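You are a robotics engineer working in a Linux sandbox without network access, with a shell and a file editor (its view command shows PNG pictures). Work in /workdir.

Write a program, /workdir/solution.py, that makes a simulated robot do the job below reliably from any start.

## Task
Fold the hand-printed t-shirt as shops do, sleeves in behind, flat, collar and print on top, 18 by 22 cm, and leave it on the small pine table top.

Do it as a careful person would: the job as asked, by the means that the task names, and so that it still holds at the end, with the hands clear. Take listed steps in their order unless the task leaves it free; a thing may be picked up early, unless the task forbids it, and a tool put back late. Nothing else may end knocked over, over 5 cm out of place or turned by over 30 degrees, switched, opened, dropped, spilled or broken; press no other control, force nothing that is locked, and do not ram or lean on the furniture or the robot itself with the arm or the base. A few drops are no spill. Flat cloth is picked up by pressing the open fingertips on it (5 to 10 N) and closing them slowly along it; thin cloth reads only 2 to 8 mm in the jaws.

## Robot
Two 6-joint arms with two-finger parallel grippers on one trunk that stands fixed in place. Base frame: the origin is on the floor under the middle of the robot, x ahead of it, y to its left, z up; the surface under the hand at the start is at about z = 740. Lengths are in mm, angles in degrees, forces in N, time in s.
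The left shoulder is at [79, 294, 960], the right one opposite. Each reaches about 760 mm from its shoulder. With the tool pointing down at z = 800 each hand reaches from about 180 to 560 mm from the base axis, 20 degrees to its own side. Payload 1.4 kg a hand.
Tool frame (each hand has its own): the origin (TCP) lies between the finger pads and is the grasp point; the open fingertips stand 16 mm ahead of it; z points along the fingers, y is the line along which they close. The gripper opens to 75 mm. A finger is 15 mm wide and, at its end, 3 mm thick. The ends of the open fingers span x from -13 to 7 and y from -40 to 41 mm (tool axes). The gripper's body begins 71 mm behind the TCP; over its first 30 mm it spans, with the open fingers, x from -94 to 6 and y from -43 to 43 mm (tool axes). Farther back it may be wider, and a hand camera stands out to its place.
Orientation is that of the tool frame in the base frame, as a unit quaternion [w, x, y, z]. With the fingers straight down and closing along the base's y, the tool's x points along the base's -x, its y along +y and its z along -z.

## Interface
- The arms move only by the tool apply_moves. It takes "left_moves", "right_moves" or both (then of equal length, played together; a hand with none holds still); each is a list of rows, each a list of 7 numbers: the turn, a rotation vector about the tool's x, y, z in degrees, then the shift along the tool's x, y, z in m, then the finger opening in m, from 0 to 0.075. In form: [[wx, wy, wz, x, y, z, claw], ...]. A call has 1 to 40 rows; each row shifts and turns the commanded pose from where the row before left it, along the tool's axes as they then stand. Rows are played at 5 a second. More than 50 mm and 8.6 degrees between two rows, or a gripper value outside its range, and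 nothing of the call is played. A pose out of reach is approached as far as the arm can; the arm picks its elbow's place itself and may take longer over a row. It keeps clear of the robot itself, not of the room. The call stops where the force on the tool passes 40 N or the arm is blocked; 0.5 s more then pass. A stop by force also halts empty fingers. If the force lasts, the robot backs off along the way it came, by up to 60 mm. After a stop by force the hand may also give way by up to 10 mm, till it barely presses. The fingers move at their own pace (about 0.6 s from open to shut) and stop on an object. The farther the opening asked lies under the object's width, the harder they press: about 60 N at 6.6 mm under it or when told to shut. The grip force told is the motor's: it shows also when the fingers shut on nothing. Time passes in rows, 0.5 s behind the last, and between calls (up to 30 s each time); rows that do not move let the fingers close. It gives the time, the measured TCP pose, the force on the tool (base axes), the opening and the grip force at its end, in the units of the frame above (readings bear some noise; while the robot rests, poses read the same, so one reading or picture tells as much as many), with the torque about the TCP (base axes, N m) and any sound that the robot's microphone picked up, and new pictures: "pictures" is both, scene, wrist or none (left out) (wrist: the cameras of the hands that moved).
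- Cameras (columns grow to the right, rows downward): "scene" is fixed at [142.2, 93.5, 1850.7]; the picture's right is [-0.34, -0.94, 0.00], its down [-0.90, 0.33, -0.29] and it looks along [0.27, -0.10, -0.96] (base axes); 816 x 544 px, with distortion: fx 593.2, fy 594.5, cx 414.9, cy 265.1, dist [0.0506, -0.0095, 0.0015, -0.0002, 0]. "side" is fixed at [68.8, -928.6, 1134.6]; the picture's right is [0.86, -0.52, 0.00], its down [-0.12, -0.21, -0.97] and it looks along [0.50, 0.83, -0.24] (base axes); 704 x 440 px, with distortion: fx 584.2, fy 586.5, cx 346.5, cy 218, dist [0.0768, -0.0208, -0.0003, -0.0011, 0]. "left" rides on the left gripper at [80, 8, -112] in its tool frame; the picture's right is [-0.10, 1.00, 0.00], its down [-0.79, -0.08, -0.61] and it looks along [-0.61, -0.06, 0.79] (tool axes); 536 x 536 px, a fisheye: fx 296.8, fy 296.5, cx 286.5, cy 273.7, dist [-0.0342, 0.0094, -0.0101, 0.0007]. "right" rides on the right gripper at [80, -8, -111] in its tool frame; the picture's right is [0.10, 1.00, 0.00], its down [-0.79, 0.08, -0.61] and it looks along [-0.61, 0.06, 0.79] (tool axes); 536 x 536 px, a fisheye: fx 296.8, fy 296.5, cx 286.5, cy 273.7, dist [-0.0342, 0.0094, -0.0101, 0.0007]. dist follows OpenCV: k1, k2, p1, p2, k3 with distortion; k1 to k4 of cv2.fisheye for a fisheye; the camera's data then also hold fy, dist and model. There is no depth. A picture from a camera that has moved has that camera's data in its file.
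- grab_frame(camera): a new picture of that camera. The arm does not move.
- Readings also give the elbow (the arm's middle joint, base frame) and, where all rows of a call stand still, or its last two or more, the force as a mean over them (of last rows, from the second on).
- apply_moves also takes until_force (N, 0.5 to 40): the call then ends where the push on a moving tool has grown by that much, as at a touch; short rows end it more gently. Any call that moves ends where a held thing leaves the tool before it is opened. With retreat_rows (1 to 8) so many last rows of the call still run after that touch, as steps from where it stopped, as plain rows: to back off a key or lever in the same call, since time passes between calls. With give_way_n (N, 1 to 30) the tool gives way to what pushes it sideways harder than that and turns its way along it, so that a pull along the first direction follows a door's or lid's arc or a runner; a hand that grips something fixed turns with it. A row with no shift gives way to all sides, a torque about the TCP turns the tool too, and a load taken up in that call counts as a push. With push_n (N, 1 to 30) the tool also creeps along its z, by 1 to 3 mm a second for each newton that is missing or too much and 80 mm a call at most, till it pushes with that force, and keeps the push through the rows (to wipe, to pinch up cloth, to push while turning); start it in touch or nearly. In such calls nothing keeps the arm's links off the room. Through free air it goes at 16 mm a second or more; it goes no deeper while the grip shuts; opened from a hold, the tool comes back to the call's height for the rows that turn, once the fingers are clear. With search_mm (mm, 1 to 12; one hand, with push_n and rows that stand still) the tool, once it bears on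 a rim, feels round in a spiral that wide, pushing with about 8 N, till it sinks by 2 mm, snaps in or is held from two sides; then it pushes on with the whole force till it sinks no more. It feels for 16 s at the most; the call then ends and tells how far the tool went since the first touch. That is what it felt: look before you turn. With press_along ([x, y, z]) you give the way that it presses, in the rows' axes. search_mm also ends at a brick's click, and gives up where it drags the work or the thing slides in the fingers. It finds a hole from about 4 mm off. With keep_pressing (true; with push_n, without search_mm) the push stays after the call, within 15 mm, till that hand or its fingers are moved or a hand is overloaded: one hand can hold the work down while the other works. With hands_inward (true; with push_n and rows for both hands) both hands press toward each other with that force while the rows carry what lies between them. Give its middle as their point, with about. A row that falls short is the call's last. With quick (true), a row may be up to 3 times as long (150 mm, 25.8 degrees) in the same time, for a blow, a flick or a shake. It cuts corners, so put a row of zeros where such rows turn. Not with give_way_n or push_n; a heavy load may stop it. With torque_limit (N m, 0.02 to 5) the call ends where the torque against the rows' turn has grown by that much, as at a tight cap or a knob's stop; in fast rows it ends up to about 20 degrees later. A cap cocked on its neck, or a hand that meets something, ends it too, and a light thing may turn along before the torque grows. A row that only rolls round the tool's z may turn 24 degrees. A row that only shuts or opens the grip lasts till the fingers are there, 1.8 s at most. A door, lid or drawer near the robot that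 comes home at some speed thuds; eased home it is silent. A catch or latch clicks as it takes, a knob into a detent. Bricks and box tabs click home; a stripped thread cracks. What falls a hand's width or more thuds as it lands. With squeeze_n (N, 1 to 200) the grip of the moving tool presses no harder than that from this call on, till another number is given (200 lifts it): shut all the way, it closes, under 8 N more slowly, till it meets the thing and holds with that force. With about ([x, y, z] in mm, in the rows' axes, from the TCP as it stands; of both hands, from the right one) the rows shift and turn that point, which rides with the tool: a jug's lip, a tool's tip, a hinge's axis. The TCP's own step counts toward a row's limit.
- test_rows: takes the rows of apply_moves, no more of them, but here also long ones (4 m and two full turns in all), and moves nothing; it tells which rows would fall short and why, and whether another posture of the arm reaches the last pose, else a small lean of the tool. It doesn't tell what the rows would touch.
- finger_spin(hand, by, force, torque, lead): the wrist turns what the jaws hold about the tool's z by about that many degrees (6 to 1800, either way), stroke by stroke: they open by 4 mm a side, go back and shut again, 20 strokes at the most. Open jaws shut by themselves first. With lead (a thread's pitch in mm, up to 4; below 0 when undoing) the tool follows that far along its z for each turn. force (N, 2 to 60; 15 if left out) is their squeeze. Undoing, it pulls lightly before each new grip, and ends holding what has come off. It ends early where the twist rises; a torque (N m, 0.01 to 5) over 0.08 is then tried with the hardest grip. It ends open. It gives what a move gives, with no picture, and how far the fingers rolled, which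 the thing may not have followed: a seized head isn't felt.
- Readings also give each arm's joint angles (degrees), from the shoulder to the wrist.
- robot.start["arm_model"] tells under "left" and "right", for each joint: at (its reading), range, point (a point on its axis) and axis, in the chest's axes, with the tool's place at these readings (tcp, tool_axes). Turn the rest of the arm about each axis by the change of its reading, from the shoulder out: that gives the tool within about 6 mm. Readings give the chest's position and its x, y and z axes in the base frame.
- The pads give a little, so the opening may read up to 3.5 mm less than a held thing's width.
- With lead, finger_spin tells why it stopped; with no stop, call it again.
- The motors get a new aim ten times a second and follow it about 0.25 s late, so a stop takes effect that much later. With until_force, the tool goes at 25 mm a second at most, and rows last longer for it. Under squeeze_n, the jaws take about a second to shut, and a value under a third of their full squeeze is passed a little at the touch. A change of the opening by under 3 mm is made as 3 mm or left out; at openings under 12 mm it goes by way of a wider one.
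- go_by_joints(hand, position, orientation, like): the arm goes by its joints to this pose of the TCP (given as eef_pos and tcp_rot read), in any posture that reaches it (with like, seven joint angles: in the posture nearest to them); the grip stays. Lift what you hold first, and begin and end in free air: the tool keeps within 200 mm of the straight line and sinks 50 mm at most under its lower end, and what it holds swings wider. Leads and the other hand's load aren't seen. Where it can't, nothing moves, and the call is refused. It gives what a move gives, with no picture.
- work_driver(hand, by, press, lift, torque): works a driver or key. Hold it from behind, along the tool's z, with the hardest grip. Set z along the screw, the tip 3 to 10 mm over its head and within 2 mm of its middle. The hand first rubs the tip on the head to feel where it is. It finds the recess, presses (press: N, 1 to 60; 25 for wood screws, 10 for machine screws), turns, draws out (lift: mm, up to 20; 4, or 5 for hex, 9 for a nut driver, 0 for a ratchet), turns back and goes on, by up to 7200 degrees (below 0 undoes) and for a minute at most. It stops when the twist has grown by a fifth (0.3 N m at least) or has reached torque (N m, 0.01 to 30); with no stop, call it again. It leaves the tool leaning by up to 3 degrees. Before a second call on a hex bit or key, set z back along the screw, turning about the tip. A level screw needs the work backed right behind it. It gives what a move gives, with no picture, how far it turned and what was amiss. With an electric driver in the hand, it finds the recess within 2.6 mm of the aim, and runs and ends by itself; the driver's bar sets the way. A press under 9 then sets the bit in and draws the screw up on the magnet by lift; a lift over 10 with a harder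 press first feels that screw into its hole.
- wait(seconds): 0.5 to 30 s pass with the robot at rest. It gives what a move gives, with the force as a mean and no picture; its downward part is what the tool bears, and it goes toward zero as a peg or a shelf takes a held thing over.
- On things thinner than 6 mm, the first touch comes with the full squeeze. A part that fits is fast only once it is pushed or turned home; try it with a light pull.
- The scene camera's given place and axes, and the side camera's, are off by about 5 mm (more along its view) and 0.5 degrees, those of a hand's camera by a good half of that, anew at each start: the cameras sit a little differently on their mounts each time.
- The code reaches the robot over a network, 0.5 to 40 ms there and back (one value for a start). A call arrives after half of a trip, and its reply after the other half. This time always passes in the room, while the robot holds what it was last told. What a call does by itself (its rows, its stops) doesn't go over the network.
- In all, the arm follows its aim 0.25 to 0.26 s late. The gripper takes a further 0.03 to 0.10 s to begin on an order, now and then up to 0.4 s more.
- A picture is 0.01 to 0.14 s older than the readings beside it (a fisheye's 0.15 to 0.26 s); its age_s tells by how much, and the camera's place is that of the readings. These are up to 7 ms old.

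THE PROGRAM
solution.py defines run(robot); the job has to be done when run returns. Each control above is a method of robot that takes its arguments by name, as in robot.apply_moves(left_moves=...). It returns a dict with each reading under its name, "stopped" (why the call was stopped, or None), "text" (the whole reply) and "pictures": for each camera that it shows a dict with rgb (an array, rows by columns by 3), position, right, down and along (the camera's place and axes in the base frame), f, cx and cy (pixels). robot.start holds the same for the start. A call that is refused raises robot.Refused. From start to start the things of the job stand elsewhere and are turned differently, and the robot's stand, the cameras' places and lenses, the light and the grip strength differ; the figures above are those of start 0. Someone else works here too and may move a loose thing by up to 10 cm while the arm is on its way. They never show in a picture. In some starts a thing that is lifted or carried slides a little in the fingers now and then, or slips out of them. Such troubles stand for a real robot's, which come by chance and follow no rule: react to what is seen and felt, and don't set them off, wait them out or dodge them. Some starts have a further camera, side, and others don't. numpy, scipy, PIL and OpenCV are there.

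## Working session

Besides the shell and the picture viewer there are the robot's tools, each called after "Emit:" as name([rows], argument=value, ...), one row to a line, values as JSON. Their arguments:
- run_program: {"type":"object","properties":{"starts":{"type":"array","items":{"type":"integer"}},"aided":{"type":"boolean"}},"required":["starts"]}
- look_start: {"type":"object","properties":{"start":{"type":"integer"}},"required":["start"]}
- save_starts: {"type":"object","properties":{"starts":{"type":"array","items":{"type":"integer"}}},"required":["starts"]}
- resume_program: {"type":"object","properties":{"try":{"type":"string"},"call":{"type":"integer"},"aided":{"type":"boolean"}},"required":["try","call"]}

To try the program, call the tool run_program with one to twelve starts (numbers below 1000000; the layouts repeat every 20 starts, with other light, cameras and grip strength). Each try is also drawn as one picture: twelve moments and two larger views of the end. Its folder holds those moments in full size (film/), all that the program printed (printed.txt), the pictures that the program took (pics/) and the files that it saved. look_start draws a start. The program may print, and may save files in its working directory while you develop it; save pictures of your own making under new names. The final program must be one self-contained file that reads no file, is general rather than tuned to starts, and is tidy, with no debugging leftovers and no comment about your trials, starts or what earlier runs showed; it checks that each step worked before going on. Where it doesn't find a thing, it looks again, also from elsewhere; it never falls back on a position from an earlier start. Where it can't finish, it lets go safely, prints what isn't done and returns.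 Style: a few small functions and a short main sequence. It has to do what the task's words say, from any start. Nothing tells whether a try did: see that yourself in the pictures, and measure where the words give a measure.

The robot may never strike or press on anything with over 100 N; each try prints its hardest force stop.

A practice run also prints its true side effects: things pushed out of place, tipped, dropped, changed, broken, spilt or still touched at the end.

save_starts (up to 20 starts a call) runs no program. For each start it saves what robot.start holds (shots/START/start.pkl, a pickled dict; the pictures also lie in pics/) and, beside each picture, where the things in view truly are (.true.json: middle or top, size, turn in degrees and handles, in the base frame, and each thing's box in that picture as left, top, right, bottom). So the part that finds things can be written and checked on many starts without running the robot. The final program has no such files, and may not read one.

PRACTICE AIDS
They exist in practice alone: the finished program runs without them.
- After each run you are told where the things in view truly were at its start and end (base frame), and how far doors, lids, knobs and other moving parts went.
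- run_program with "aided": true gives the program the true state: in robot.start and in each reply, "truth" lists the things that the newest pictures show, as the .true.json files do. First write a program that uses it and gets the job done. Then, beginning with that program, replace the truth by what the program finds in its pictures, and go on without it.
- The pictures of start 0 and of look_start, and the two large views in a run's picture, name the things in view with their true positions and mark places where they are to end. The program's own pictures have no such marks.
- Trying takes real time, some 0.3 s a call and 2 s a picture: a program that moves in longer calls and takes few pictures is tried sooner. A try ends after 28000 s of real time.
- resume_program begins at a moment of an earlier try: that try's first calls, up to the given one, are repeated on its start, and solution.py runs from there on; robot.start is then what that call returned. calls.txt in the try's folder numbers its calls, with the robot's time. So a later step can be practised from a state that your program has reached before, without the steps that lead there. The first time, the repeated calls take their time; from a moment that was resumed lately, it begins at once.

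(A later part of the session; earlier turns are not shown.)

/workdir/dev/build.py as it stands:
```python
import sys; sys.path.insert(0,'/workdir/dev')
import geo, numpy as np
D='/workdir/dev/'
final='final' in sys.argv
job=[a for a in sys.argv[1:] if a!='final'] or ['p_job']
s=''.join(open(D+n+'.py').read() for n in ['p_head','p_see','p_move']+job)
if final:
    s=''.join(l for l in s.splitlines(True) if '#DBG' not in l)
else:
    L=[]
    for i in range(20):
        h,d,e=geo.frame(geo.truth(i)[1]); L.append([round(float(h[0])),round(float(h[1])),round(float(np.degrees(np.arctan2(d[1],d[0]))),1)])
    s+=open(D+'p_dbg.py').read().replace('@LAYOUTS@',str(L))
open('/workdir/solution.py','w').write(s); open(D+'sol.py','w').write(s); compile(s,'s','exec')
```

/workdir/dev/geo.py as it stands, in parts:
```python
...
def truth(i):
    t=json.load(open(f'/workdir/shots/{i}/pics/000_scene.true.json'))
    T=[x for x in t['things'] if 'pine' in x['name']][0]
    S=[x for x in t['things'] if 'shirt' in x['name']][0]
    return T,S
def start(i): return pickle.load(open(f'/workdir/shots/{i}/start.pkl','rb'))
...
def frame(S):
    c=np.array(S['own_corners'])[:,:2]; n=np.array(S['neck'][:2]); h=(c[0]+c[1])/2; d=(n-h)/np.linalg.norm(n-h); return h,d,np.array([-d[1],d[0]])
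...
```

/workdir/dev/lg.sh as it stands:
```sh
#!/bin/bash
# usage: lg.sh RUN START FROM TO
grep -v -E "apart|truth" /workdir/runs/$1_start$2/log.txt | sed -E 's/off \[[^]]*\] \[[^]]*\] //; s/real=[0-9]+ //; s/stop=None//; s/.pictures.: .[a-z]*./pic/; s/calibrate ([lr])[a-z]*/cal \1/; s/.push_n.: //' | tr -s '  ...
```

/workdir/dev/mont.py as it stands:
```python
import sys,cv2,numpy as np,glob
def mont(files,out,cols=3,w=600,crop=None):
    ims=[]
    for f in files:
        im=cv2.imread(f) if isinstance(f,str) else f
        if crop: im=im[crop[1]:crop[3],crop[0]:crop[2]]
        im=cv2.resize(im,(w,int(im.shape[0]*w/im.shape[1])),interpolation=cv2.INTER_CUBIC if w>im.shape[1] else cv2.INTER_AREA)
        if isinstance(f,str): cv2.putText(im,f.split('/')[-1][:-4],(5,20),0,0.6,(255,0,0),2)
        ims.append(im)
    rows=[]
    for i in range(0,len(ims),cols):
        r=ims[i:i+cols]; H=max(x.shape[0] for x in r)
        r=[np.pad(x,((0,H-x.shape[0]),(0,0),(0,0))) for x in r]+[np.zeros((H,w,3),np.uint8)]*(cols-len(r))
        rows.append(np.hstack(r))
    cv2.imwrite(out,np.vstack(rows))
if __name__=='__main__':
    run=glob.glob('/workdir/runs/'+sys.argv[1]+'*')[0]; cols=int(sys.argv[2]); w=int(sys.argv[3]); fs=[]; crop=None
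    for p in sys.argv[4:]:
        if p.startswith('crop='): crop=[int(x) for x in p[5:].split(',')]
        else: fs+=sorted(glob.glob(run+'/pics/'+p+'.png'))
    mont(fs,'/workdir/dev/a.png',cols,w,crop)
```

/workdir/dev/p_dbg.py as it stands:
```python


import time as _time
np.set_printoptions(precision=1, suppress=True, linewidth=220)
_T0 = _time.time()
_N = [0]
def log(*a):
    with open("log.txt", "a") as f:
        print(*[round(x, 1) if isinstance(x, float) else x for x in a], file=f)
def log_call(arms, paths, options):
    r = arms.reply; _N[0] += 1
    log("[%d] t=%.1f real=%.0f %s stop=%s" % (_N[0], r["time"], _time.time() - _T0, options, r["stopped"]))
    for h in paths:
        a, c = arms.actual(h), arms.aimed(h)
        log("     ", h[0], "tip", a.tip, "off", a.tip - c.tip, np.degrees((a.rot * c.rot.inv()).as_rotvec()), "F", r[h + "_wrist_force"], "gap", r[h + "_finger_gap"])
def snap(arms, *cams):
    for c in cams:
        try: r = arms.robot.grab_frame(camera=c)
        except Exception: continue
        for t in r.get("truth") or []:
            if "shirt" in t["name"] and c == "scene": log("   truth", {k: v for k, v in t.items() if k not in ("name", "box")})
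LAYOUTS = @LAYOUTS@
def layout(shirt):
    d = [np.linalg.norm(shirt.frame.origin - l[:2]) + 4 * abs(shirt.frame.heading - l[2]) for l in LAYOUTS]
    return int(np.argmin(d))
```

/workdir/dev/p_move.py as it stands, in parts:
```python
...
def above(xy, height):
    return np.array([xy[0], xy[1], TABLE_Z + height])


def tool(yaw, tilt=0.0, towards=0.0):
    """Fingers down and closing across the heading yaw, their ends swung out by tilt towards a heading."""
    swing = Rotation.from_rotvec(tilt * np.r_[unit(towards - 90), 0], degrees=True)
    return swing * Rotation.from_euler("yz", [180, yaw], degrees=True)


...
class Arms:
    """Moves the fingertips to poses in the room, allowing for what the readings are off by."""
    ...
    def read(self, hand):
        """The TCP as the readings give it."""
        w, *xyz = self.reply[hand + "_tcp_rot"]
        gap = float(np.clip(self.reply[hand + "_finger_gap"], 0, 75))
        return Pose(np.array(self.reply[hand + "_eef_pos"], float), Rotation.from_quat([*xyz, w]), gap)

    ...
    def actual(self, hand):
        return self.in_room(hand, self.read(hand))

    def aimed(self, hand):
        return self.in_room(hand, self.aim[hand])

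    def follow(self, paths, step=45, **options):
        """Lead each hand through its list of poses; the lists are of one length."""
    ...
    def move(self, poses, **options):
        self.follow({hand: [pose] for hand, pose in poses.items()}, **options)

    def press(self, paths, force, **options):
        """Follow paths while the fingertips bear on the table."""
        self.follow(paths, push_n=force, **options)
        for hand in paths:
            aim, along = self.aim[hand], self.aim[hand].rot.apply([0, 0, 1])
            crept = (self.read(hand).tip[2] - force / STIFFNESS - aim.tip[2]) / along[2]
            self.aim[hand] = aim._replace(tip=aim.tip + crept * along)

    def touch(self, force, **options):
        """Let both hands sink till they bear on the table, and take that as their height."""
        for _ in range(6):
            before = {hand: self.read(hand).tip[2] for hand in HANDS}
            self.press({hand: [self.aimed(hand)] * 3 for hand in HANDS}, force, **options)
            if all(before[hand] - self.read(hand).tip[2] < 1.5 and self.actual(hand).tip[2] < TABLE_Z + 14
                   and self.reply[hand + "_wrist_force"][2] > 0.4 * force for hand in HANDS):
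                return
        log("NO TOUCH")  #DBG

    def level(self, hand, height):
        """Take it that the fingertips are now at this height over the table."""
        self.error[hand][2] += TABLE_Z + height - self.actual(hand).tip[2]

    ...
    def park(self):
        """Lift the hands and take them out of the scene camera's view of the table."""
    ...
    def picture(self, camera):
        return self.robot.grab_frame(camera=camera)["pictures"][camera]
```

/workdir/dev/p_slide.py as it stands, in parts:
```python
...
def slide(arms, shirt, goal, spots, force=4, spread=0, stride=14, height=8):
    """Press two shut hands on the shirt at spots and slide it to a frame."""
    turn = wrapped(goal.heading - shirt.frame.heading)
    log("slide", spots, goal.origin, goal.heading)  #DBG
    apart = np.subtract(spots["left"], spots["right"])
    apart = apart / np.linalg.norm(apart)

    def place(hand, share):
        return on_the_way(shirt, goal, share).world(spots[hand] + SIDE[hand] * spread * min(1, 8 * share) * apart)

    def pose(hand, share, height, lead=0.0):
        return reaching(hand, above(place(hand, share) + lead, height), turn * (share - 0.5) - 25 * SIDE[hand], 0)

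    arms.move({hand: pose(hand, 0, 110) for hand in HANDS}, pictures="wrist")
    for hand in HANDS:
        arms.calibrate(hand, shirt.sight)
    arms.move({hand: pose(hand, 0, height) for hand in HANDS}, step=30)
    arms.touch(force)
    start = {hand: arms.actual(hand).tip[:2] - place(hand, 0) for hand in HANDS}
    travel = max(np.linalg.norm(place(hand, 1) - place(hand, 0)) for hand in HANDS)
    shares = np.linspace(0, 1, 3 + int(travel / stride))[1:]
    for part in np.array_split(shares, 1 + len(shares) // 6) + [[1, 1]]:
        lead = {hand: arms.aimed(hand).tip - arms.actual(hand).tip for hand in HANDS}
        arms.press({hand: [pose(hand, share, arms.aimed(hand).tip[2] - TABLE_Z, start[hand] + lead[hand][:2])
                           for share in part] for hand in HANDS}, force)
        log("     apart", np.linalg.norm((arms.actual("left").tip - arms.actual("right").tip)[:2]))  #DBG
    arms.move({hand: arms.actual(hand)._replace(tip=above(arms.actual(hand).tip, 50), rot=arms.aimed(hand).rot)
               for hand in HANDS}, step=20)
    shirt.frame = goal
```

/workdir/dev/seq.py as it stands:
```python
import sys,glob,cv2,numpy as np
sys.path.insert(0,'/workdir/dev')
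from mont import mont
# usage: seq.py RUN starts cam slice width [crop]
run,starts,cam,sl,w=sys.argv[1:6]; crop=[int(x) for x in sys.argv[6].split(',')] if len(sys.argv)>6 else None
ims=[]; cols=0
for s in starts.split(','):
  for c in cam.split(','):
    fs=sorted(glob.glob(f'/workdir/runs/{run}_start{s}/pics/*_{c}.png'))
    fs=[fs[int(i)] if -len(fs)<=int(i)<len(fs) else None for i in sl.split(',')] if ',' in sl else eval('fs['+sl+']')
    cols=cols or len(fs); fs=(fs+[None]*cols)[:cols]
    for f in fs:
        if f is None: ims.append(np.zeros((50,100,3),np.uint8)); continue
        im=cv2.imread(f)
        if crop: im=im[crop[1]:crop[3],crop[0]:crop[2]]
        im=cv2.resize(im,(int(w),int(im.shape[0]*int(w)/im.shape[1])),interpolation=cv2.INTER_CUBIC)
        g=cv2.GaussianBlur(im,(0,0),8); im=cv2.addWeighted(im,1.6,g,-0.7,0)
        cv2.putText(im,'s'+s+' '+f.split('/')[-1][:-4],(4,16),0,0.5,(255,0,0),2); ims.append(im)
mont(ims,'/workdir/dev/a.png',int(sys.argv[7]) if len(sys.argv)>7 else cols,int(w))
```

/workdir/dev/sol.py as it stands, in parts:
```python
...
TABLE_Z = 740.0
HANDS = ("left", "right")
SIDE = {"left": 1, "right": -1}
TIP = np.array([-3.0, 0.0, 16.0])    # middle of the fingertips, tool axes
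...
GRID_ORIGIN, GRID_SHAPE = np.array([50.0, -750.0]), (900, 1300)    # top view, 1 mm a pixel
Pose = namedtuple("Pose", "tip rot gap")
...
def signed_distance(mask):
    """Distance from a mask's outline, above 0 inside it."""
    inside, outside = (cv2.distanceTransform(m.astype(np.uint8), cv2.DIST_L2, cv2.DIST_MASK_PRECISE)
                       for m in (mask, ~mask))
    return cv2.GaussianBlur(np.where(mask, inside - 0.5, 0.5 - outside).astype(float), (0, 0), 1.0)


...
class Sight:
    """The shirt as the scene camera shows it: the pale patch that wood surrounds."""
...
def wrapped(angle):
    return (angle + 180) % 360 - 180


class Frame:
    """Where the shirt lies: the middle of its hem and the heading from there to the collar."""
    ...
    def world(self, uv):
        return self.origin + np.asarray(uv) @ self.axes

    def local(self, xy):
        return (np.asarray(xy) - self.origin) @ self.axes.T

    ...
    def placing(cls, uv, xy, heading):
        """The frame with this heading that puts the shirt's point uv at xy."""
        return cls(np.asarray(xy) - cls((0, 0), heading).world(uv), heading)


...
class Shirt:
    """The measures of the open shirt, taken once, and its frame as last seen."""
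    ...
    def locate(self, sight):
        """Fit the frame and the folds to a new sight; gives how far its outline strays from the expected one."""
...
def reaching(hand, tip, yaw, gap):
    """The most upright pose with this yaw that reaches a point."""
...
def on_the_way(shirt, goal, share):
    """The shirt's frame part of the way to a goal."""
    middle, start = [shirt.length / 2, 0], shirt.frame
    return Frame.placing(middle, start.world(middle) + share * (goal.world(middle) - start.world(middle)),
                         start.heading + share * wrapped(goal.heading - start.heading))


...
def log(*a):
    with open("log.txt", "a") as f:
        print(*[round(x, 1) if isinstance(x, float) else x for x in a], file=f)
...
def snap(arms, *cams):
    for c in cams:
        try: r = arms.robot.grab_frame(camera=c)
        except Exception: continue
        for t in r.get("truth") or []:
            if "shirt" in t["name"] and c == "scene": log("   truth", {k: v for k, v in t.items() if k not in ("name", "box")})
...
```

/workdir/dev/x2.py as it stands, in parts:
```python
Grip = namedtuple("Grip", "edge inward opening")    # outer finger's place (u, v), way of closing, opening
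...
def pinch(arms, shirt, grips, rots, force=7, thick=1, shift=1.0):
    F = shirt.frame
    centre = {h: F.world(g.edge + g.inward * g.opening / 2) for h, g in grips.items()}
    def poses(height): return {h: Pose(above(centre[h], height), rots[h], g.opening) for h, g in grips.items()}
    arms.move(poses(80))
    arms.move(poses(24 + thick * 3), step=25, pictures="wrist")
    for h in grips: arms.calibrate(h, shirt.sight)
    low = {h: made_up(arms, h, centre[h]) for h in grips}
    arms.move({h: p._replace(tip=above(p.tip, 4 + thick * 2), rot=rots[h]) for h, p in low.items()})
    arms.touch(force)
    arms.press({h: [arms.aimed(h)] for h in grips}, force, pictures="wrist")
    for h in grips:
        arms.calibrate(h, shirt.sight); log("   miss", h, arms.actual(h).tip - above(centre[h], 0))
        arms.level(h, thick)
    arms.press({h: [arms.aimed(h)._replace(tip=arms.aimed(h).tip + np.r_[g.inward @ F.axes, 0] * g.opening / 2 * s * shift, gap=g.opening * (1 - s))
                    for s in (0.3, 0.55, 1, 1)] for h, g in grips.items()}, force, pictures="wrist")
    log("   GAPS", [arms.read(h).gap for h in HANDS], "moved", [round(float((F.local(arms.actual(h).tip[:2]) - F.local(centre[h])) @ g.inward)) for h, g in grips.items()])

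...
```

```bash
cd /workdir; cat dev/kin.py dev/geo.py; python3 dev/ends.py 009 -3,-2,-1 6 260; for s in 1 3 4 5 6 7 10; do echo s$s; grep -E "look|TROUBLE|stop=[^N]|NO TOUCH|GAPS" runs/009_start$s/log.txt | cut -c1-170; done
```

```text
import numpy as np
from scipy.spatial.transform import Rotation as Rot
from scipy.optimize import least_squares
J=[0,1,3,4,5,6]
def fk(m,q,allp=False):
    R=np.eye(3); t=np.zeros(3); pts=[]
    for i,a in zip(J,q):
        p=np.array(m['point'][i]); ax=np.array(m['axis'][i]); ax=ax/np.linalg.norm(ax)
        pts.append(R@p+t+[0,0,960])
        r=Rot.from_rotvec(ax*np.radians(a-m['at'][i])).as_matrix()
        t=t+R@(p-r@p); R=R@r
    P=R@np.array(m['tcp'])+t+[0,0,960]; A=R@np.array(m['tool_axes']).T
    return (P,A,pts) if allp else (P,A)
def ik(m,P,A,q0=None):
    lo=np.array([m['range'][i][0] for i in J]); hi=np.array([m['range'][i][1] for i in J])
    q0=np.array([m['at'][i] for i in J]) if q0 is None else q0
    def f(q):
        p,a=fk(m,q); return np.r_[p-P,200*Rot.from_matrix(a@A.T).as_rotvec()]
    s=least_squares(f,np.clip(q0,lo+.01,hi-.01),bounds=(lo,hi)); return s.x,np.linalg.norm(s.fun)
def tool(yaw,tilt):
    return Rot.from_euler('z',yaw,degrees=True).as_matrix()@Rot.from_euler('y',-tilt,degrees=True).as_matrix()@np.diag([-1,1,-1.])
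import numpy as np, cv2, json, pickle
def project(cam, P):
    P=np.asarray(P,float); d=P-np.asarray(cam['position'])
    x=d@np.asarray(cam['right']); y=d@np.asarray(cam['down']); z=d@np.asarray(cam['along'])
    k=cam['dist']
    if cam['model']=='fisheye':
        r=np.hypot(x,y)+1e-9; t=np.arctan2(r,z); td=t*(1+k[0]*t**2+k[1]*t**4+k[2]*t**6+k[3]*t**8)
        a,b=x/r*td,y/r*td
    else:
        x,y=x/z,y/z; r2=x*x+y*y; g=1+k[0]*r2+k[1]*r2**2+k[4]*r2**3
        a=x*g+2*k[2]*x*y+k[3]*(r2+2*x*x); b=y*g+k[2]*(r2+2*y*y)+2*k[3]*x*y
    return np.stack([cam['f']*a+cam['cx'],cam['fy']*b+cam['cy']],-1)
def truth(i):
    t=json.load(open(f'/workdir/shots/{i}/pics/000_scene.true.json'))
    T=[x for x in t['things'] if 'pine' in x['name']][0]
    S=[x for x in t['things'] if 'shirt' in x['name']][0]
    return T,S
def start(i): return pickle.load(open(f'/workdir/shots/{i}/start.pkl','rb'))
HALF=[(0,166.5),(265,166.5),(248,204),(338,261),(348,253),(410,142),(440,68),(451,54),(440,32)]
OUT=np.array(HALF+[(436,0)]+[(u,-v) for u,v in HALF[::-1]],float)
def frame(S):
    c=np.array(S['own_corners'])[:,:2]; n=np.array(S['neck'][:2]); h=(c[0]+c[1])/2; d=(n-h)/np.linalg.norm(n-h); return h,d,np.array([-d[1],d[0]])
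def load(f):
    cam=json.load(open(f+'.json')); cam={k:(np.array(v) if isinstance(v,list) else v) for k,v in cam.items()}
    cam['rgb']=cv2.imread(f+'.png')[...,::-1].copy(); return cam
s1
look [377.   86.3] -68.4 {} stray 8.6
   GAPS [3.6, 3.2] moved [13, 16]
look [370.8  80. ] -69.6 {-1: 80.6} stray 8.3
look [331.  104.9] -90.4 {-1: 82.2} stray 5.7
   GAPS [2.4, 2.2] moved [4, 8]
look [352.6 105.9] -92.2 {-1: 85.8, 1: 108.0} stray 7.4
NO TOUCH
s3
look [388.6 127.8] -70.1 {} stray 3.3
   GAPS [3.2, 2.2] moved [9, 14]
look [375.8 124.6] -69.4 {-1: 86.2} stray 7.3
look [334.9 107.4] -91.6 {-1: 88.4} stray 6.3
   GAPS [4.2, 3.5] moved [2, 1]
look [341.3 110.6] -91.2 {-1: 86.8, 1: 97.0} stray 7.5
NO TOUCH
[72] t=129.1 real=850 {'push_n': 2} stop=stopped in row 2 (left hand): the arm was blocked (forearm on the other arm); the commanded pose is now the measured one
s4
look [404.6  78.7] -68.4 {} stray 7.5
   GAPS [3.0, 3.4] moved [8, 14]
look [394.8  77.1] -68.1 {-1: 88.9} stray 8.3
look [329. 107.] -90.6 {-1: 88.7} stray 6.6
   GAPS [2.5, 3.2] moved [1, 10]
look [269.8  96.6] -85.8 {-1: 51.3, 1: 132.8} stray 14.4
NO TOUCH
s5
look [397.  167.7] -69.6 {} stray 4.6
   GAPS [3.1, 2.2] moved [12, 14]
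look [389.4 163.7] -69.2 {-1: 84.2} stray 4.4
look [333.  111.8] -90.2 {-1: 83.5} stray 3.6
   GAPS [4.7, 3.4] moved [4, 7]
look [304.3 106.3] -86.9 {-1: 60.3, 1: 127.3} stray 10.5
NO TOUCH
s6
look [405.7 154.1] -68.3 {} stray 8.2
   GAPS [3.4, 2.1] moved [9, 15]
look [392.6 147.8] -67.3 {-1: 81.3} stray 3.9
look [334.7 111.2] -91.4 {-1: 84.0} stray 3.2
   GAPS [4.2, 2.3] moved [2, 5]
look [315.3 110.7] -86.9 {-1: 75.4, 1: 104.4} stray 5.9
NO TOUCH
[73] t=130.8 real=888 {'push_n': 2} stop=stopped in row 3 (left hand): the arm was blocked (forearm on the other arm); the commanded pose is now the measured one
s7
look [399.4 124.6] -68.3 {} stray 3.9
   GAPS [1.6, 3.1] moved [8, 15]
look [387.5 118.8] -67.5 {-1: 81.3} stray 3.8
look [338.7 106.9] -91.0 {-1: 84.3} stray 2.7
   GAPS [4.7, 3.5] moved [5, 9]
look [308.1 104.3] -83.9 {-1: 86.1, 1: 93.0} stray 6.4
NO TOUCH
[71] t=130.2 real=824 {'push_n': 2} stop=stopped in row 2 (left hand): the arm was blocked (forearm on the other arm); the commanded pose is now the measured one
s10
look [403.9 150.5] -68.4 {} stray 5.1
   GAPS [4.4, 2.9] moved [7, 19]
look [393.6 144.7] -67.3 {-1: 82.5} stray 6.7
look [336.2 112.6] -91.2 {-1: 83.9} stray 7.8
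   GAPS [2.5, 2.3] moved [1, 6]
look [320.2 115.1] -87.1 {-1: 78.4, 1: 113.6} stray 7.1
NO TOUCH
[72] t=133.3 real=801 {'push_n': 2} stop=stopped in row 2 (left hand): the arm was blocked (forearm on the other arm); the commanded pose is now the measured one
```

View /workdir/dev/a.png

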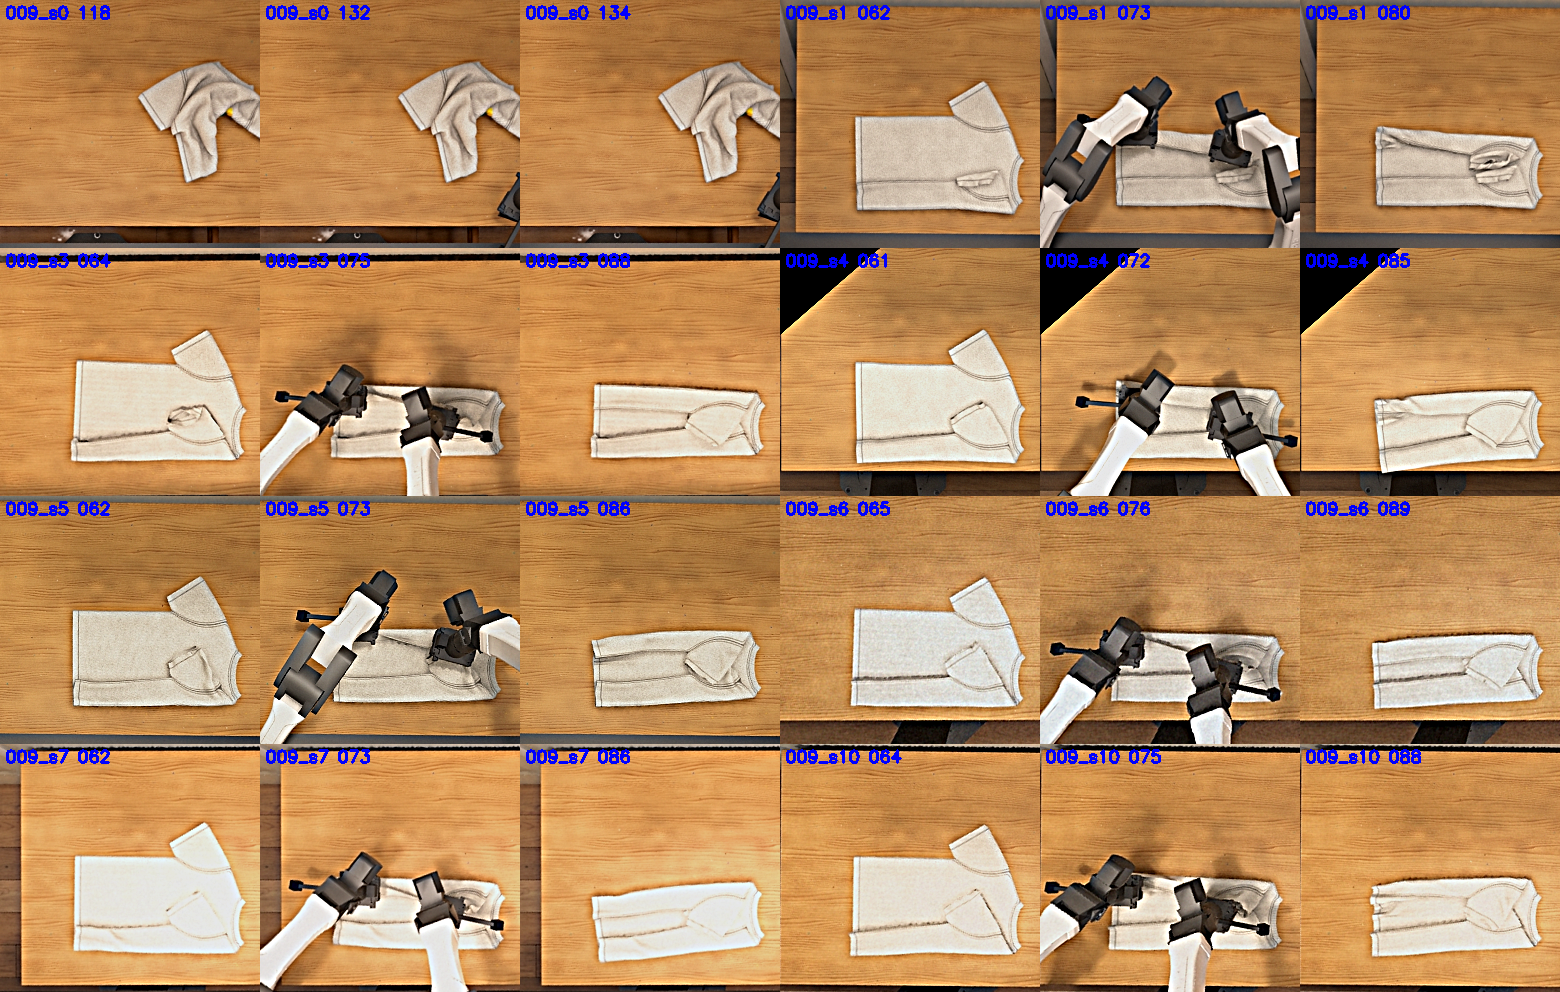

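View /workdir/start0/pics/000_side.png

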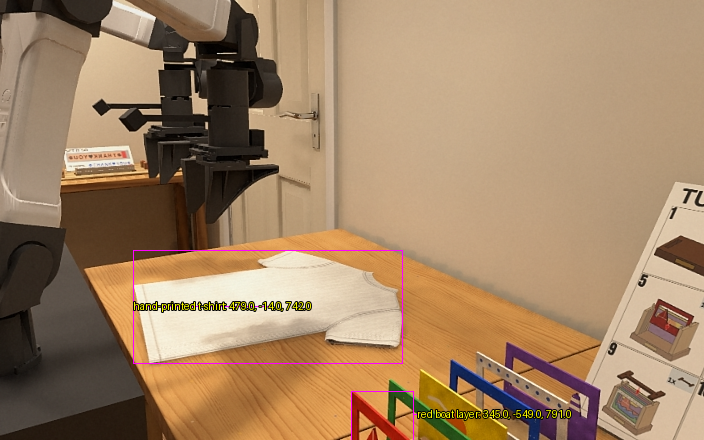

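```bash
cd /workdir; for s in 3 5 6 7 10; do echo s$s; grep -n "grab_frame" runs/009_start$s/calls.txt | cut -c1-120 | tail -2; done; sed -n 70,82p runs/009_start3/calls.txt | cut -c1-150; python3 - <<'E'
import sys; sys.path.insert(0,'dev')
import geo, numpy as np
m=geo.start(0)['arm_model']['right']; print(m['range']); print(geo.start(0).keys())
print(geo.truth(0)[1])
E
```

```text
s3
53:53 76.3 s grab_frame
73:73 106.5 s grab_frame
s5
52:52 76.9 s grab_frame
72:72 107.6 s grab_frame
s6
54:54 77.8 s grab_frame
74:74 108.4 s grab_frame
s7
52:52 76.9 s grab_frame
72:72 107.5 s grab_frame
s10
53:53 79.1 s grab_frame
73:73 110.2 s grab_frame
70 103.1 s apply_moves
71 104.9 s go_by_joints
72 106.5 s go_by_joints
73 106.5 s grab_frame
74 111.4 s apply_moves
75 113.0 s apply_moves
76 114.1 s apply_moves
77 115.2 s apply_moves
78 116.3 s apply_moves
79 117.4 s apply_moves
80 118.5 s apply_moves
81 119.6 s apply_moves
82 121.3 s apply_moves
[[-148.0, 173.0], [-88.0, 118.0], [0.0, 0.0], [2.0, 175.0], [-88.0, 88.0], [2.0, 178.0], [-118.0, 118.0]]
dict_keys(['stopped', 'text', 'time', 'left_eef_pos', 'left_tcp_rot', 'left_wrist_force', 'left_moment', 'left_finger_gap', 'left_grip_force', 'left_joint angles', 'left_elbow', 'right_eef_pos', 'right_tcp_rot', 'right_wrist_force', 'right_moment', 'right_finger_gap', 'right_grip_force', 'right_joint angles', 'right_elbow', 'chest position', 'chest axes', 'pictures', 'arm_model'])
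{'name': 'hand-printed t-shirt', 'centre': [479.0, -14.0, 742.0], 'corners': [[226.0, -145.0, 742.0], [556.0, -280.0, 743.0], [629.0, 219.0, 743.0], [274.0, 184.0, 742.0]], 'top_z': 749.0, 'own_corners': [[226.0, -145.0, 742.0], [274.0, 184.0, 742.0], [629.0, 219.0, 743.0], [556.0, -280.0, 743.0]], 'lies_open': 1.0, 'neck': [680.0, -43.0, 742.0], 'box': [276, 155, 515, 397]}
```

```bash
cd /workdir; for s in 0 1 3 4 5 6 7 10; do ls shots/$s/pics | grep -c side.png; done | tr '\n' ' '
python3 - <<'E'
import re
s=open('dev/p_move.py').read()
old=s[s.index("    def touch(self"):s.index("    def level(self")]
new='''    def touch(self, hands, force, thickness):
        """Let hands sink till they bear on cloth of this thickness."""
        for _ in range(6):
            before = {hand: self.read(hand).tip[2] for hand in hands}
            self.press({hand: [self.aimed(hand)] * 3 for hand in hands}, force)
            if all(before[hand] - self.read(hand).tip[2] < 1.5 and self.actual(hand).tip[2] < TABLE_Z + thickness + 14
                   and self.reply[hand + "_wrist_force"][2] > 0.4 * force for hand in hands):
                return
        log("NO TOUCH")  #DBG

'''
s=s.replace(old,new); open('dev/p_move.py','w').write(s)
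s=open('dev/p_slide.py').read().replace("arms.touch(force)","arms.touch(HANDS, force, height - 6)"); open('dev/p_slide.py','w').write(s)
s=open('dev/x2.py').read().replace("arms.touch(force)","arms.touch(list(grips), force, thick)").replace("[arms.read(h).gap for h in HANDS], \"moved\"","[arms.read(h).gap for h in grips], \"moved\""); open('dev/x2.py','w').write(s)
E
dev/lg.sh 009 3 63 70 170
cat > dev/x3.py <<'E'

def halve1(arms, shirt, P):
    F = shirt.frame; h = "right"
    v = (shirt.folds[1] - shirt.folds[-1]) / 2
    if P["way"] == "u":
        g = Grip(np.array([P["u"], v]), np.array([-1., 0]), P["op"]); yaw = F.heading + 90; held = P["u"] - P["op"]; shift = 1
    else:
        g = Grip(np.array([P["u"], v + P["op"] / 2]), np.array([0, -1.]), P["op"]); yaw = F.heading + 180; held = P["u"]; shift = 0
    back = F.heading
    pinch(arms, shirt, {h: g}, {h: tool(yaw, -P["lean"], back)}, P["force"], 5, shift)
    u0, v0 = F.local(arms.actual(h).tip[:2])
    r = held - 222; fold = u0 - r + P["drag"]
    def pose(u, z, tilt): return Pose(above(F.world([u, v0]), z), tool(yaw, tilt, back), 0)
    up = [pose(u0 + P["drag"] * s - r * (1 - np.cos(np.pi / 2 * s)), 5 + (r + 10) * np.sin(np.pi / 2 * s), -P["lean"] * (1 - s)) for s in np.linspace(0, 1, 9)[1:]]
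    down = [pose(fold + (r - P["slack"] * s) * np.cos(np.radians(90 + 90 * s)), P["z"] + (r + 15 - P["z"]) * np.cos(np.pi / 2 * s), P["tilt"] * s) for s in np.linspace(0, 1, 9)[1:]]
    arms.follow({h: up[:4]}, pictures="both"); snap(arms, "side")
    arms.follow({h: up[4:]}, pictures="both"); snap(arms, "side")
    arms.follow({h: down[:4]}, pictures="both"); snap(arms, "side")
    arms.follow({h: down[4:]}, pictures="both"); snap(arms, "side")
    arms.move({h: arms.aimed(h)._replace(gap=P["open"])}, pictures="both"); snap(arms, "side")
    a = arms.aimed(h)
    arms.move({h: a._replace(tip=a.tip + np.r_[-F.axes[0] * P["fwd"], P["rise"]])}, step=15, pictures="both"); snap(arms, "side")
    arms.move({h: arms.aimed(h)._replace(tip=above(arms.aimed(h).tip, 110), rot=tool(yaw))})
    arms.park(); snap(arms, "side", "scene")

def fake(robot):
    arms = Arms(robot)
    half = [(0,166.5),(265,166.5),(248,204),(338,261),(348,253),(410,142),(440,68),(451,54),(440,32)]
    out = np.array(half + [(436, 0)] + [(u, -v) for u, v in half[::-1]], float)
    shirt = Shirt.__new__(Shirt); shirt.pattern = Frame((200, -100), 0)
    flat = np.zeros(GRID_SHAPE, np.uint8); cv2.fillPoly(flat, [np.round(shirt.pattern.world(out) - GRID_ORIGIN).astype(np.int32)[:, ::-1].copy()], 1)
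    shirt.depth = signed_distance(flat > 0); shirt.length, shirt.half, shirt.cuff = 451, 166.5, np.array([338, 261.])
    shirt.folds = {-1: 90, 1: 90}; shirt.frame = Frame((330, 110), -90)
    log("stray", shirt.locate(Sight(arms.picture("scene"), TABLE_Z + 3)), shirt.frame.origin, shirt.frame.heading, shirt.folds)
    return arms, shirt
E
cat > dev/x3r.py <<'E'

def run(robot):
    try:
        arms, shirt = fake(robot)
        halve1(arms, shirt, dict(way="u", u=425, op=40, lean=0, force=8, drag=60, slack=10, z=35, tilt=40, open=45, fwd=50, rise=15))
    except Exception:
        import traceback; log(traceback.format_exc())

E
python3 dev/build.py p_slide x2 x3 x3r
```

```text
1 1 1 1 1 1 1 1 63 t=116.3 {2}   l tip [402.3 -13. 745.2] F [-1.2, 0.7, 4.1] gap 0.0  r tip [ 278.8 -287.5 748.8] F [0.1, 0.8, 1.1] gap 0.0
64 t=117.4 {2}   l tip [402.4 -13. 745.2] F [-0.8, 0.9, 3.5] gap 0.0  r tip [ 279.3 -287.4 745.8] F [-0.2, -0.3, 1.1] gap 0.0
65 t=118.5 {2}   l tip [402.4 -13. 745.2] F [-1.0, 1.5, 3.2] gap 0.0  r tip [ 278.8 -287.5 742.7] F [0.8, -1.0, -0.1] gap 0.0
66 t=119.6 {2}   l tip [402.4 -13. 745.2] F [-2.2, 0.7, 4.3] gap 0.0  r tip [ 279.1 -287.3 740.5] F [-1.1, 0.1, 2.2] gap 0.0 NO TOUCH
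67 t=121.3 {2}   l tip [453. -18.3 745.4] F [-1.1, -0.9, 6.3] gap 0.0  r tip [ 255.9 -235.5 740. ] F [-2.0, -1.5, 4.5] gap 0.0
68 t=123.0 {2}   l tip [518.2 -27.2 749.2] F [-3.5, 0.8, 4.0] gap 0.0  r tip [ 245.3 -165.6 740.1] F [-0.7, -2.1, 2.8] gap 0.0
69 t=124.6 {2}   l tip [555.6 -34.7 752.6] F [2.6, -2.0, 4.6] gap 0.0  r tip [249.3 -97.8 740.8] F [-0.5, -2.1, 3.4] gap 0.0
70 t=126.1 {2}   l tip [577.2 -46.9 754.9] F [1.3, -1.3, 1.6] gap 0.0  r tip [268.2 -19.1 741.6] F [-1.4, -2.8, 2.0] gap 0.0
```

Emit:
resume_program(try="009_start3", call=73, aided=true)

```text
start 3: the program ran to its end; ended at 131 s after 27 calls; force stops 0; side effects: none; picture: runs/010_start3/film.png
truly, at the start (base frame, mm): small pine table top top [470.0, -39.0, 740.0], turned -90.0 degrees; hand-printed t-shirt middle [440.0, -80.0, 742.0], its own corners (two of the hem, then the upper outer ends) [[228.0, -271.0, 742.0], [192.0, 60.0, 742.0], [526.0, 183.0, 743.0], [582.0, -318.0, 743.0]], the middle of its top edge [642.0, -58.0, 742.0], 100% lying open
truly, at the end (base frame, mm): small pine table top top [470.0, -39.0, 740.0], turned -90.0 degrees; hand-printed t-shirt middle [365.0, -90.0, 753.0], its own corners (two of the hem, then the upper outer ends) [[322.0, 95.0, 761.0], [393.0, 91.0, 758.0], [420.0, -187.0, 751.0], [408.0, -54.0, 762.0]], the middle of its top edge [329.0, -170.0, 754.0], 39% lying open; red boat layer middle [295.0, -549.0, 791.0], turned -90.0 degrees; green dune layer middle [339.0, -549.0, 791.0], turned -90.0 degrees; yellow sky layer middle [379.0, -549.0, 791.0], turned -90.0 degrees; blue wave layer middle [421.0, -549.0, 791.0], turned -90.0 degrees; layer stand middle [400.0, -549.0, 751.0], turned -90.0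 degrees; white window layer middle [461.0, -549.0, 791.0], turned -90.0 degrees; purple cliff layer middle [505.0, -549.0, 791.0], turned -90.0 degrees; tunnel card plinth middle [375.0, -739.0, 750.0], turned -90.0 degrees
```

```bash
cd /workdir; cat runs/010_start3/log.txt | grep -v "^ *r tip\|^\[" | cut -c1-200; python3 dev/seq.py 010 3 side ":" 400 130,130,530,440 4; cp dev/a.png dev/b.png;  python3 dev/seq.py 010 3 right ":" 310 70,60,500,430 5
```

```text
stray 7.7 [342.5 111. ] -91.3 {-1: np.float64(87.25061277333289), 1: np.float64(96.4037688360608)}
calibrate right [-9.7 -5.4 -0.5  1.3  3.6  1.8] 310 [1.9 2.8 0. ]
calibrate right [-13.1  -6.   -0.7   1.    3.7   1.9] 298 [2.2 2.6 0. ]
   miss right [-3.3 -1.2  1.8]
   GAPS [1.6] moved [13]
      l tip [203.5 523.8 982. ] off [-0.4 -0.3  0.1] [0. 0. 0.] F [0.2, 0.6, -0.4] gap 0.0
   truth {'centre': [365.0, -90.0, 753.0], 'corners': [[265.0, 96.0, 747.0], [342.0, -254.0, 752.0], [428.0, -240.0, 757.0], [455.0, 92.0, 742.0]], 'top_z': 796.0, 'own_corners': [[322.0, 95.0, 761.0]
```

View /workdir/dev/b.png

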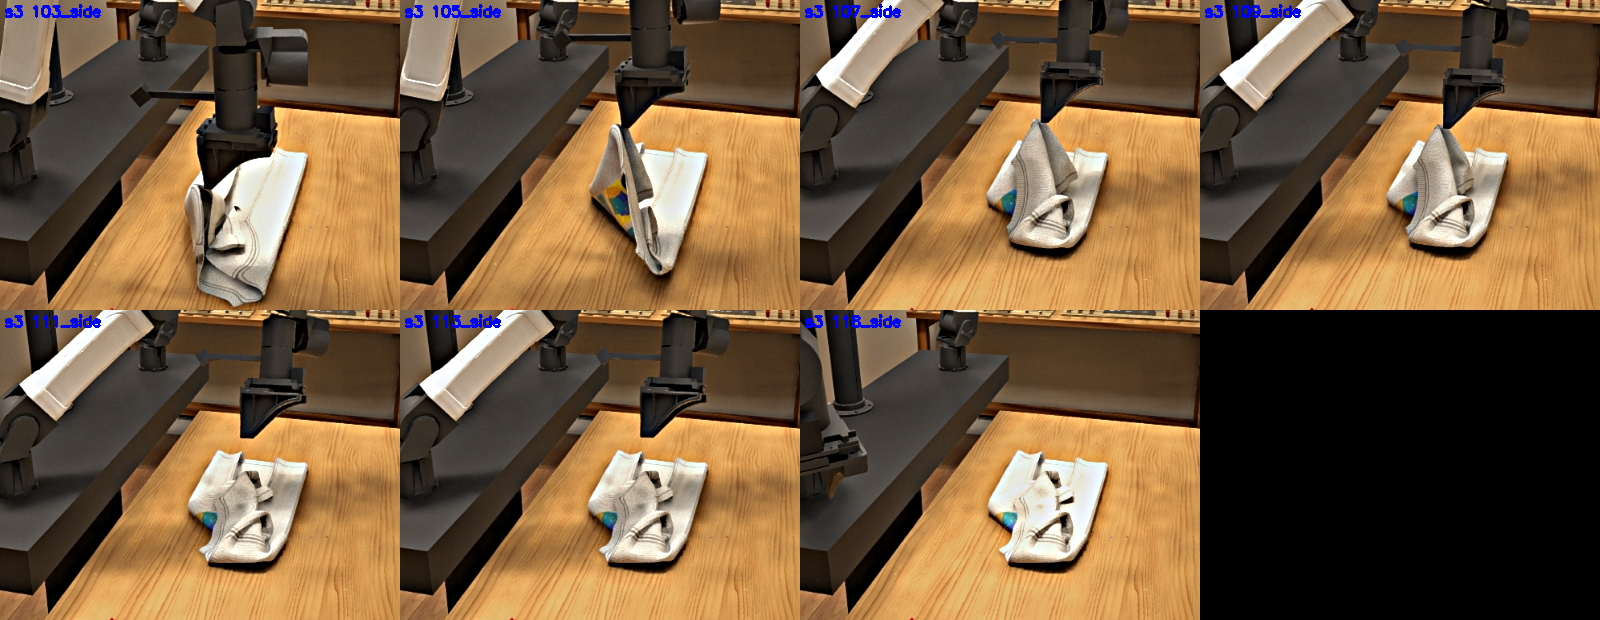

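View /workdir/dev/a.png

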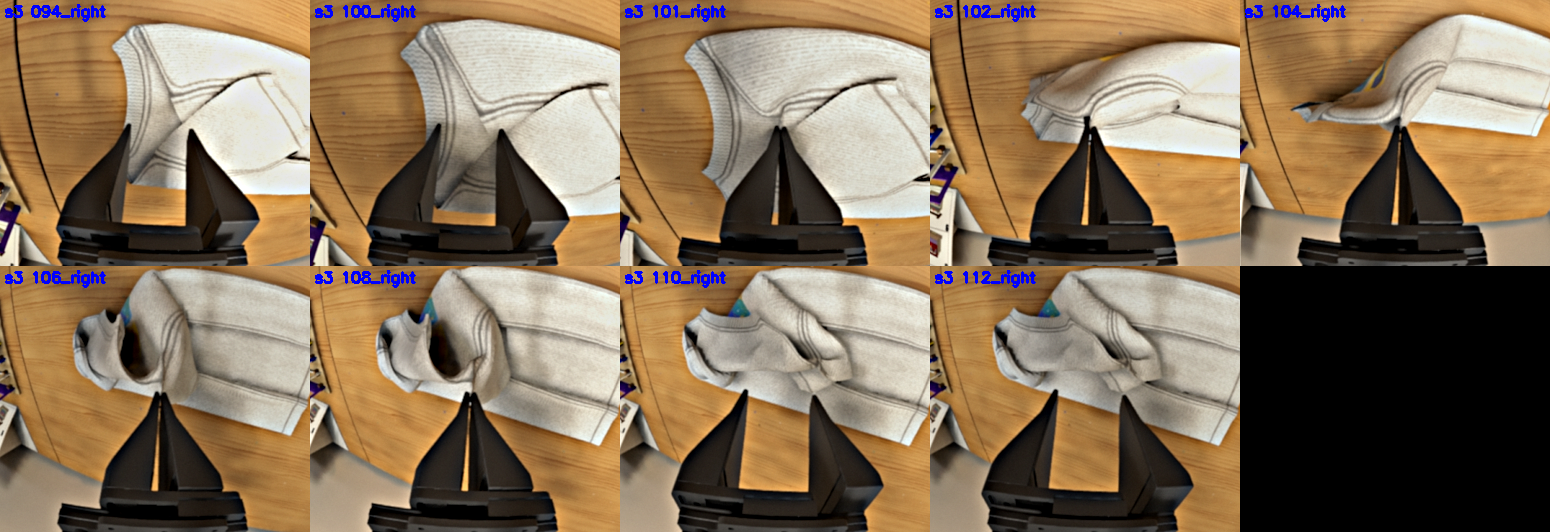

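```bash
cd /workdir; grep -A1 "^\[" runs/010_start3/log.txt | grep -v "^--" | sed -n '13,34p' | cut -c1-150; tail -22 runs/010_start3/calls.txt | head -12; head -c 1500 runs/010_start3/printed.txt
```

```text
[7] t=116.0 real=435 {'push_n': 8, 'pictures': 'wrist'} stop=None
      r tip [ 338.  -294.5  742. ] off [ 5.5 -1.8 11.3] [-0.1 -0.6 -0.6] F [-0.9, -0.1, 9.0] gap 40.0
[8] t=117.8 real=450 {'push_n': 8, 'pictures': 'wrist'} stop=None
      r tip [ 335.9 -281.3  744.8] off [ 6.5 -7.9 11.2] [-1.3 -0.9 -0.4] F [-0.6, -1.7, 8.7] gap 1.6
[9] t=119.7 real=464 {'pictures': 'both'} stop=None
      r tip [ 334.5 -267.2  861.8] off [-1.8 -3.6 -5.6] [-0.4  0.3 -0.3] F [0.4, 0.7, -0.4] gap 1.6
[10] t=121.5 real=476 {'pictures': 'both'} stop=None
      r tip [ 339.2 -181.3  918.7] off [ 1.  -3.   0.7] [-0.1 -0.7 -0.2] F [-1.0, -0.3, -0.3] gap 1.6
[11] t=123.2 real=491 {'pictures': 'both'} stop=None
      r tip [343.8 -68.7 879.6] off [ 2.9 -2.   3.5] [ 0.5 -0.7 -0.5] F [-1.7, -1.7, -0.6] gap 1.6
[12] t=124.0 real=499 {'pictures': 'both'} stop=None
      r tip [345.2 -55.3 863.3] off [  3.4 -29.9  88.3] [17.2 -1.  -0.4] F [-2.0, -2.5, -0.7] gap 1.6
[13] t=125.4 real=510 {'pictures': 'both'} stop=None
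      r tip [345.1 -55.4 863.5] off [  3.3 -30.   88.5] [17.2 -0.9 -0.4] F [-0.6, -0.9, 0.1] gap 44.5
[14] t=126.2 real=514 {'pictures': 'both'} stop=None
      r tip [344.9 -54.4 864.5] off [  1.9 -79.   74.5] [17.2 -0.9 -0.4] F [-3.5, -3.1, -0.3] gap 44.5
[15] t=127.7 real=516 {} stop=None
      r tip [343.4 -71.3 914.1] off [  0.4 -95.9  64.1] [16.2 -1.  -0.5] F [3.0, 1.5, 0.3] gap 44.5
[16] t=128.4 real=517 {} stop=None
      l tip [203.5 523.8 982. ] off [-0.4 -0.3  0.1] [0. 0. 0.] F [0.2, 0.6, -0.4] gap 0.0
79 113.7 s apply_moves
80 114.9 s apply_moves
81 116.0 s apply_moves
82 117.8 s apply_moves
83 119.7 s apply_moves
84 119.8 s grab_frame
85 121.5 s apply_moves
86 121.5 s grab_frame
87 123.2 s apply_moves
88 123.3 s grab_frame
89 124.0 s apply_moves
90 124.1 s grab_frame
```

```bash
cd /workdir; cat > dev/t5.py <<'E'
import sys; sys.path.insert(0,'/workdir/dev')
import geo, kin, numpy as np
from sol import *
M=geo.start(0)['arm_model']
def links(h,p):
    tcp=p.tip-p.rot.apply(TIP); q,c=kin.ik(M[h],tcp,p.rot.as_matrix()); P,A,pts=kin.fk(M[h],q,True)
    # joint points: J2, elbow, J4, J5, J6, tcp
    return [pts[1],pts[2],pts[3],pts[4],pts[5],P],c,q
def seg(a,b): return a+np.linspace(0,1,30)[:,None]*(b-a)
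def clear(pl,pr):
    L,cl,ql=links('left',pl); R,cr,qr=links('right',pr)
    a=np.vstack([seg(L[i],L[i+1]) for i in range(5)]); b=np.vstack([seg(R[i],R[i+1]) for i in range(5)])
    return np.linalg.norm(a[:,None]-b[None],axis=2).min(),cl,cr,ql,qr
if __name__=='__main__':
  class S: length=451; frame=Frame((335,108),-90)
  for sp,goal in [((120,60,400,-55),(255,0,-180)),((120,0,410,0),(255,0,-180)),((120,0,410,0),(275,-30,-180)),((140,-50,400,50),(275,0,-180)),((140,50,400,50),(275,0,-180)),((140,0,400,50),(275,0,-180)),((140,60,400,-55),(275,-60,-160))]:
    G=Frame.placing([450,0],goal[:2],goal[2]); turn=wrapped(G.heading+90); out=[]
    for s in (0,.25,.5,.6,.7,.8,.9,1):
        F=on_the_way(S,G,s); P={h:reaching(h,above(F.world(uv),0),turn*(s-.5)-25*SIDE[h],0) for h,uv in zip(HANDS,(sp[:2],sp[2:]))}
        c=clear(P['left'],P['right']); out.append('%d%s'%(c[0],'!' if max(c[1:3])>1 else ''))
    print(sp,goal,out,P['left'].tip,P['right'].tip)
E
python3 dev/t5.py; for s in 3 6 7 10; do grep -B5 -A2 "blocked" runs/009_start$s/log.txt | grep tip | cut -c1-40| tr '\n' ' '; echo; done
```

```text
(120, 60, 400, -55) (255, 0, -180) ['259', '250', '207', '178', '146', '112', '75', '36'] [585. -60. 740.] [305.  55. 740.]
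(120, 0, 410, 0) (255, 0, -180) ['233', '233', '225', '215', '197', '171', '142', '110'] [585.   0. 740.] [295.   0. 740.]
(120, 0, 410, 0) (275, -30, -180) ['233', '234', '225', '212', '195', '168', '137', '103'] [605. -30. 740.] [315. -30. 740.]
(140, -50, 400, 50) (275, 0, -180) ['213', '213', '215', '214', '207', '196', '183', '158'] [585.  50. 740.] [325. -50. 740.]
(140, 50, 400, 50) (275, 0, -180) ['204', '212', '197', '183', '167', '145', '121', '93'] [585. -50. 740.] [325. -50. 740.]
(140, 0, 400, 50) (275, 0, -180) ['205', '203', '205', '197', '185', '171', '151', '125'] [585.   0. 740.] [325. -50. 740.]
(140, 60, 400, -55) (275, -60, -160) ['235', '231', '210', '191', '170', '146', '120', '92'] [586.8 -10.4 740. ] [303.2   8.8 740. ]
      l tip [610.7 -32.  757.9] off [29.       r tip [294.6  39.4 741.4] off [-13       l tip [627.4  -8.4 763.3] off [69.       r tip [292.2  38.3 742.8] off [-26 
      l tip [614.7 -23.6 756.4] off [37.       r tip [292.6  33.1 736.1] off [-15       l tip [638.6   9.8 765.5] off [ 89       r tip [295.4  41.4 737.8] off [-28 
      l tip [604.6 -40.5 755.7] off [26.       r tip [298.1  39.1 734.8] off [ -6       l tip [624.5 -23.1 764.5] off [64.       r tip [298.5  42.5 737.2] off [-16 
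      l tip [616.6 -28.4 758.1] off [36.       r tip [293.   33.8 741.6] off [-14       l tip [638.5  -1.1 770.3] off [89.       r tip [292.8  35.3 742.8] off [-28 
```

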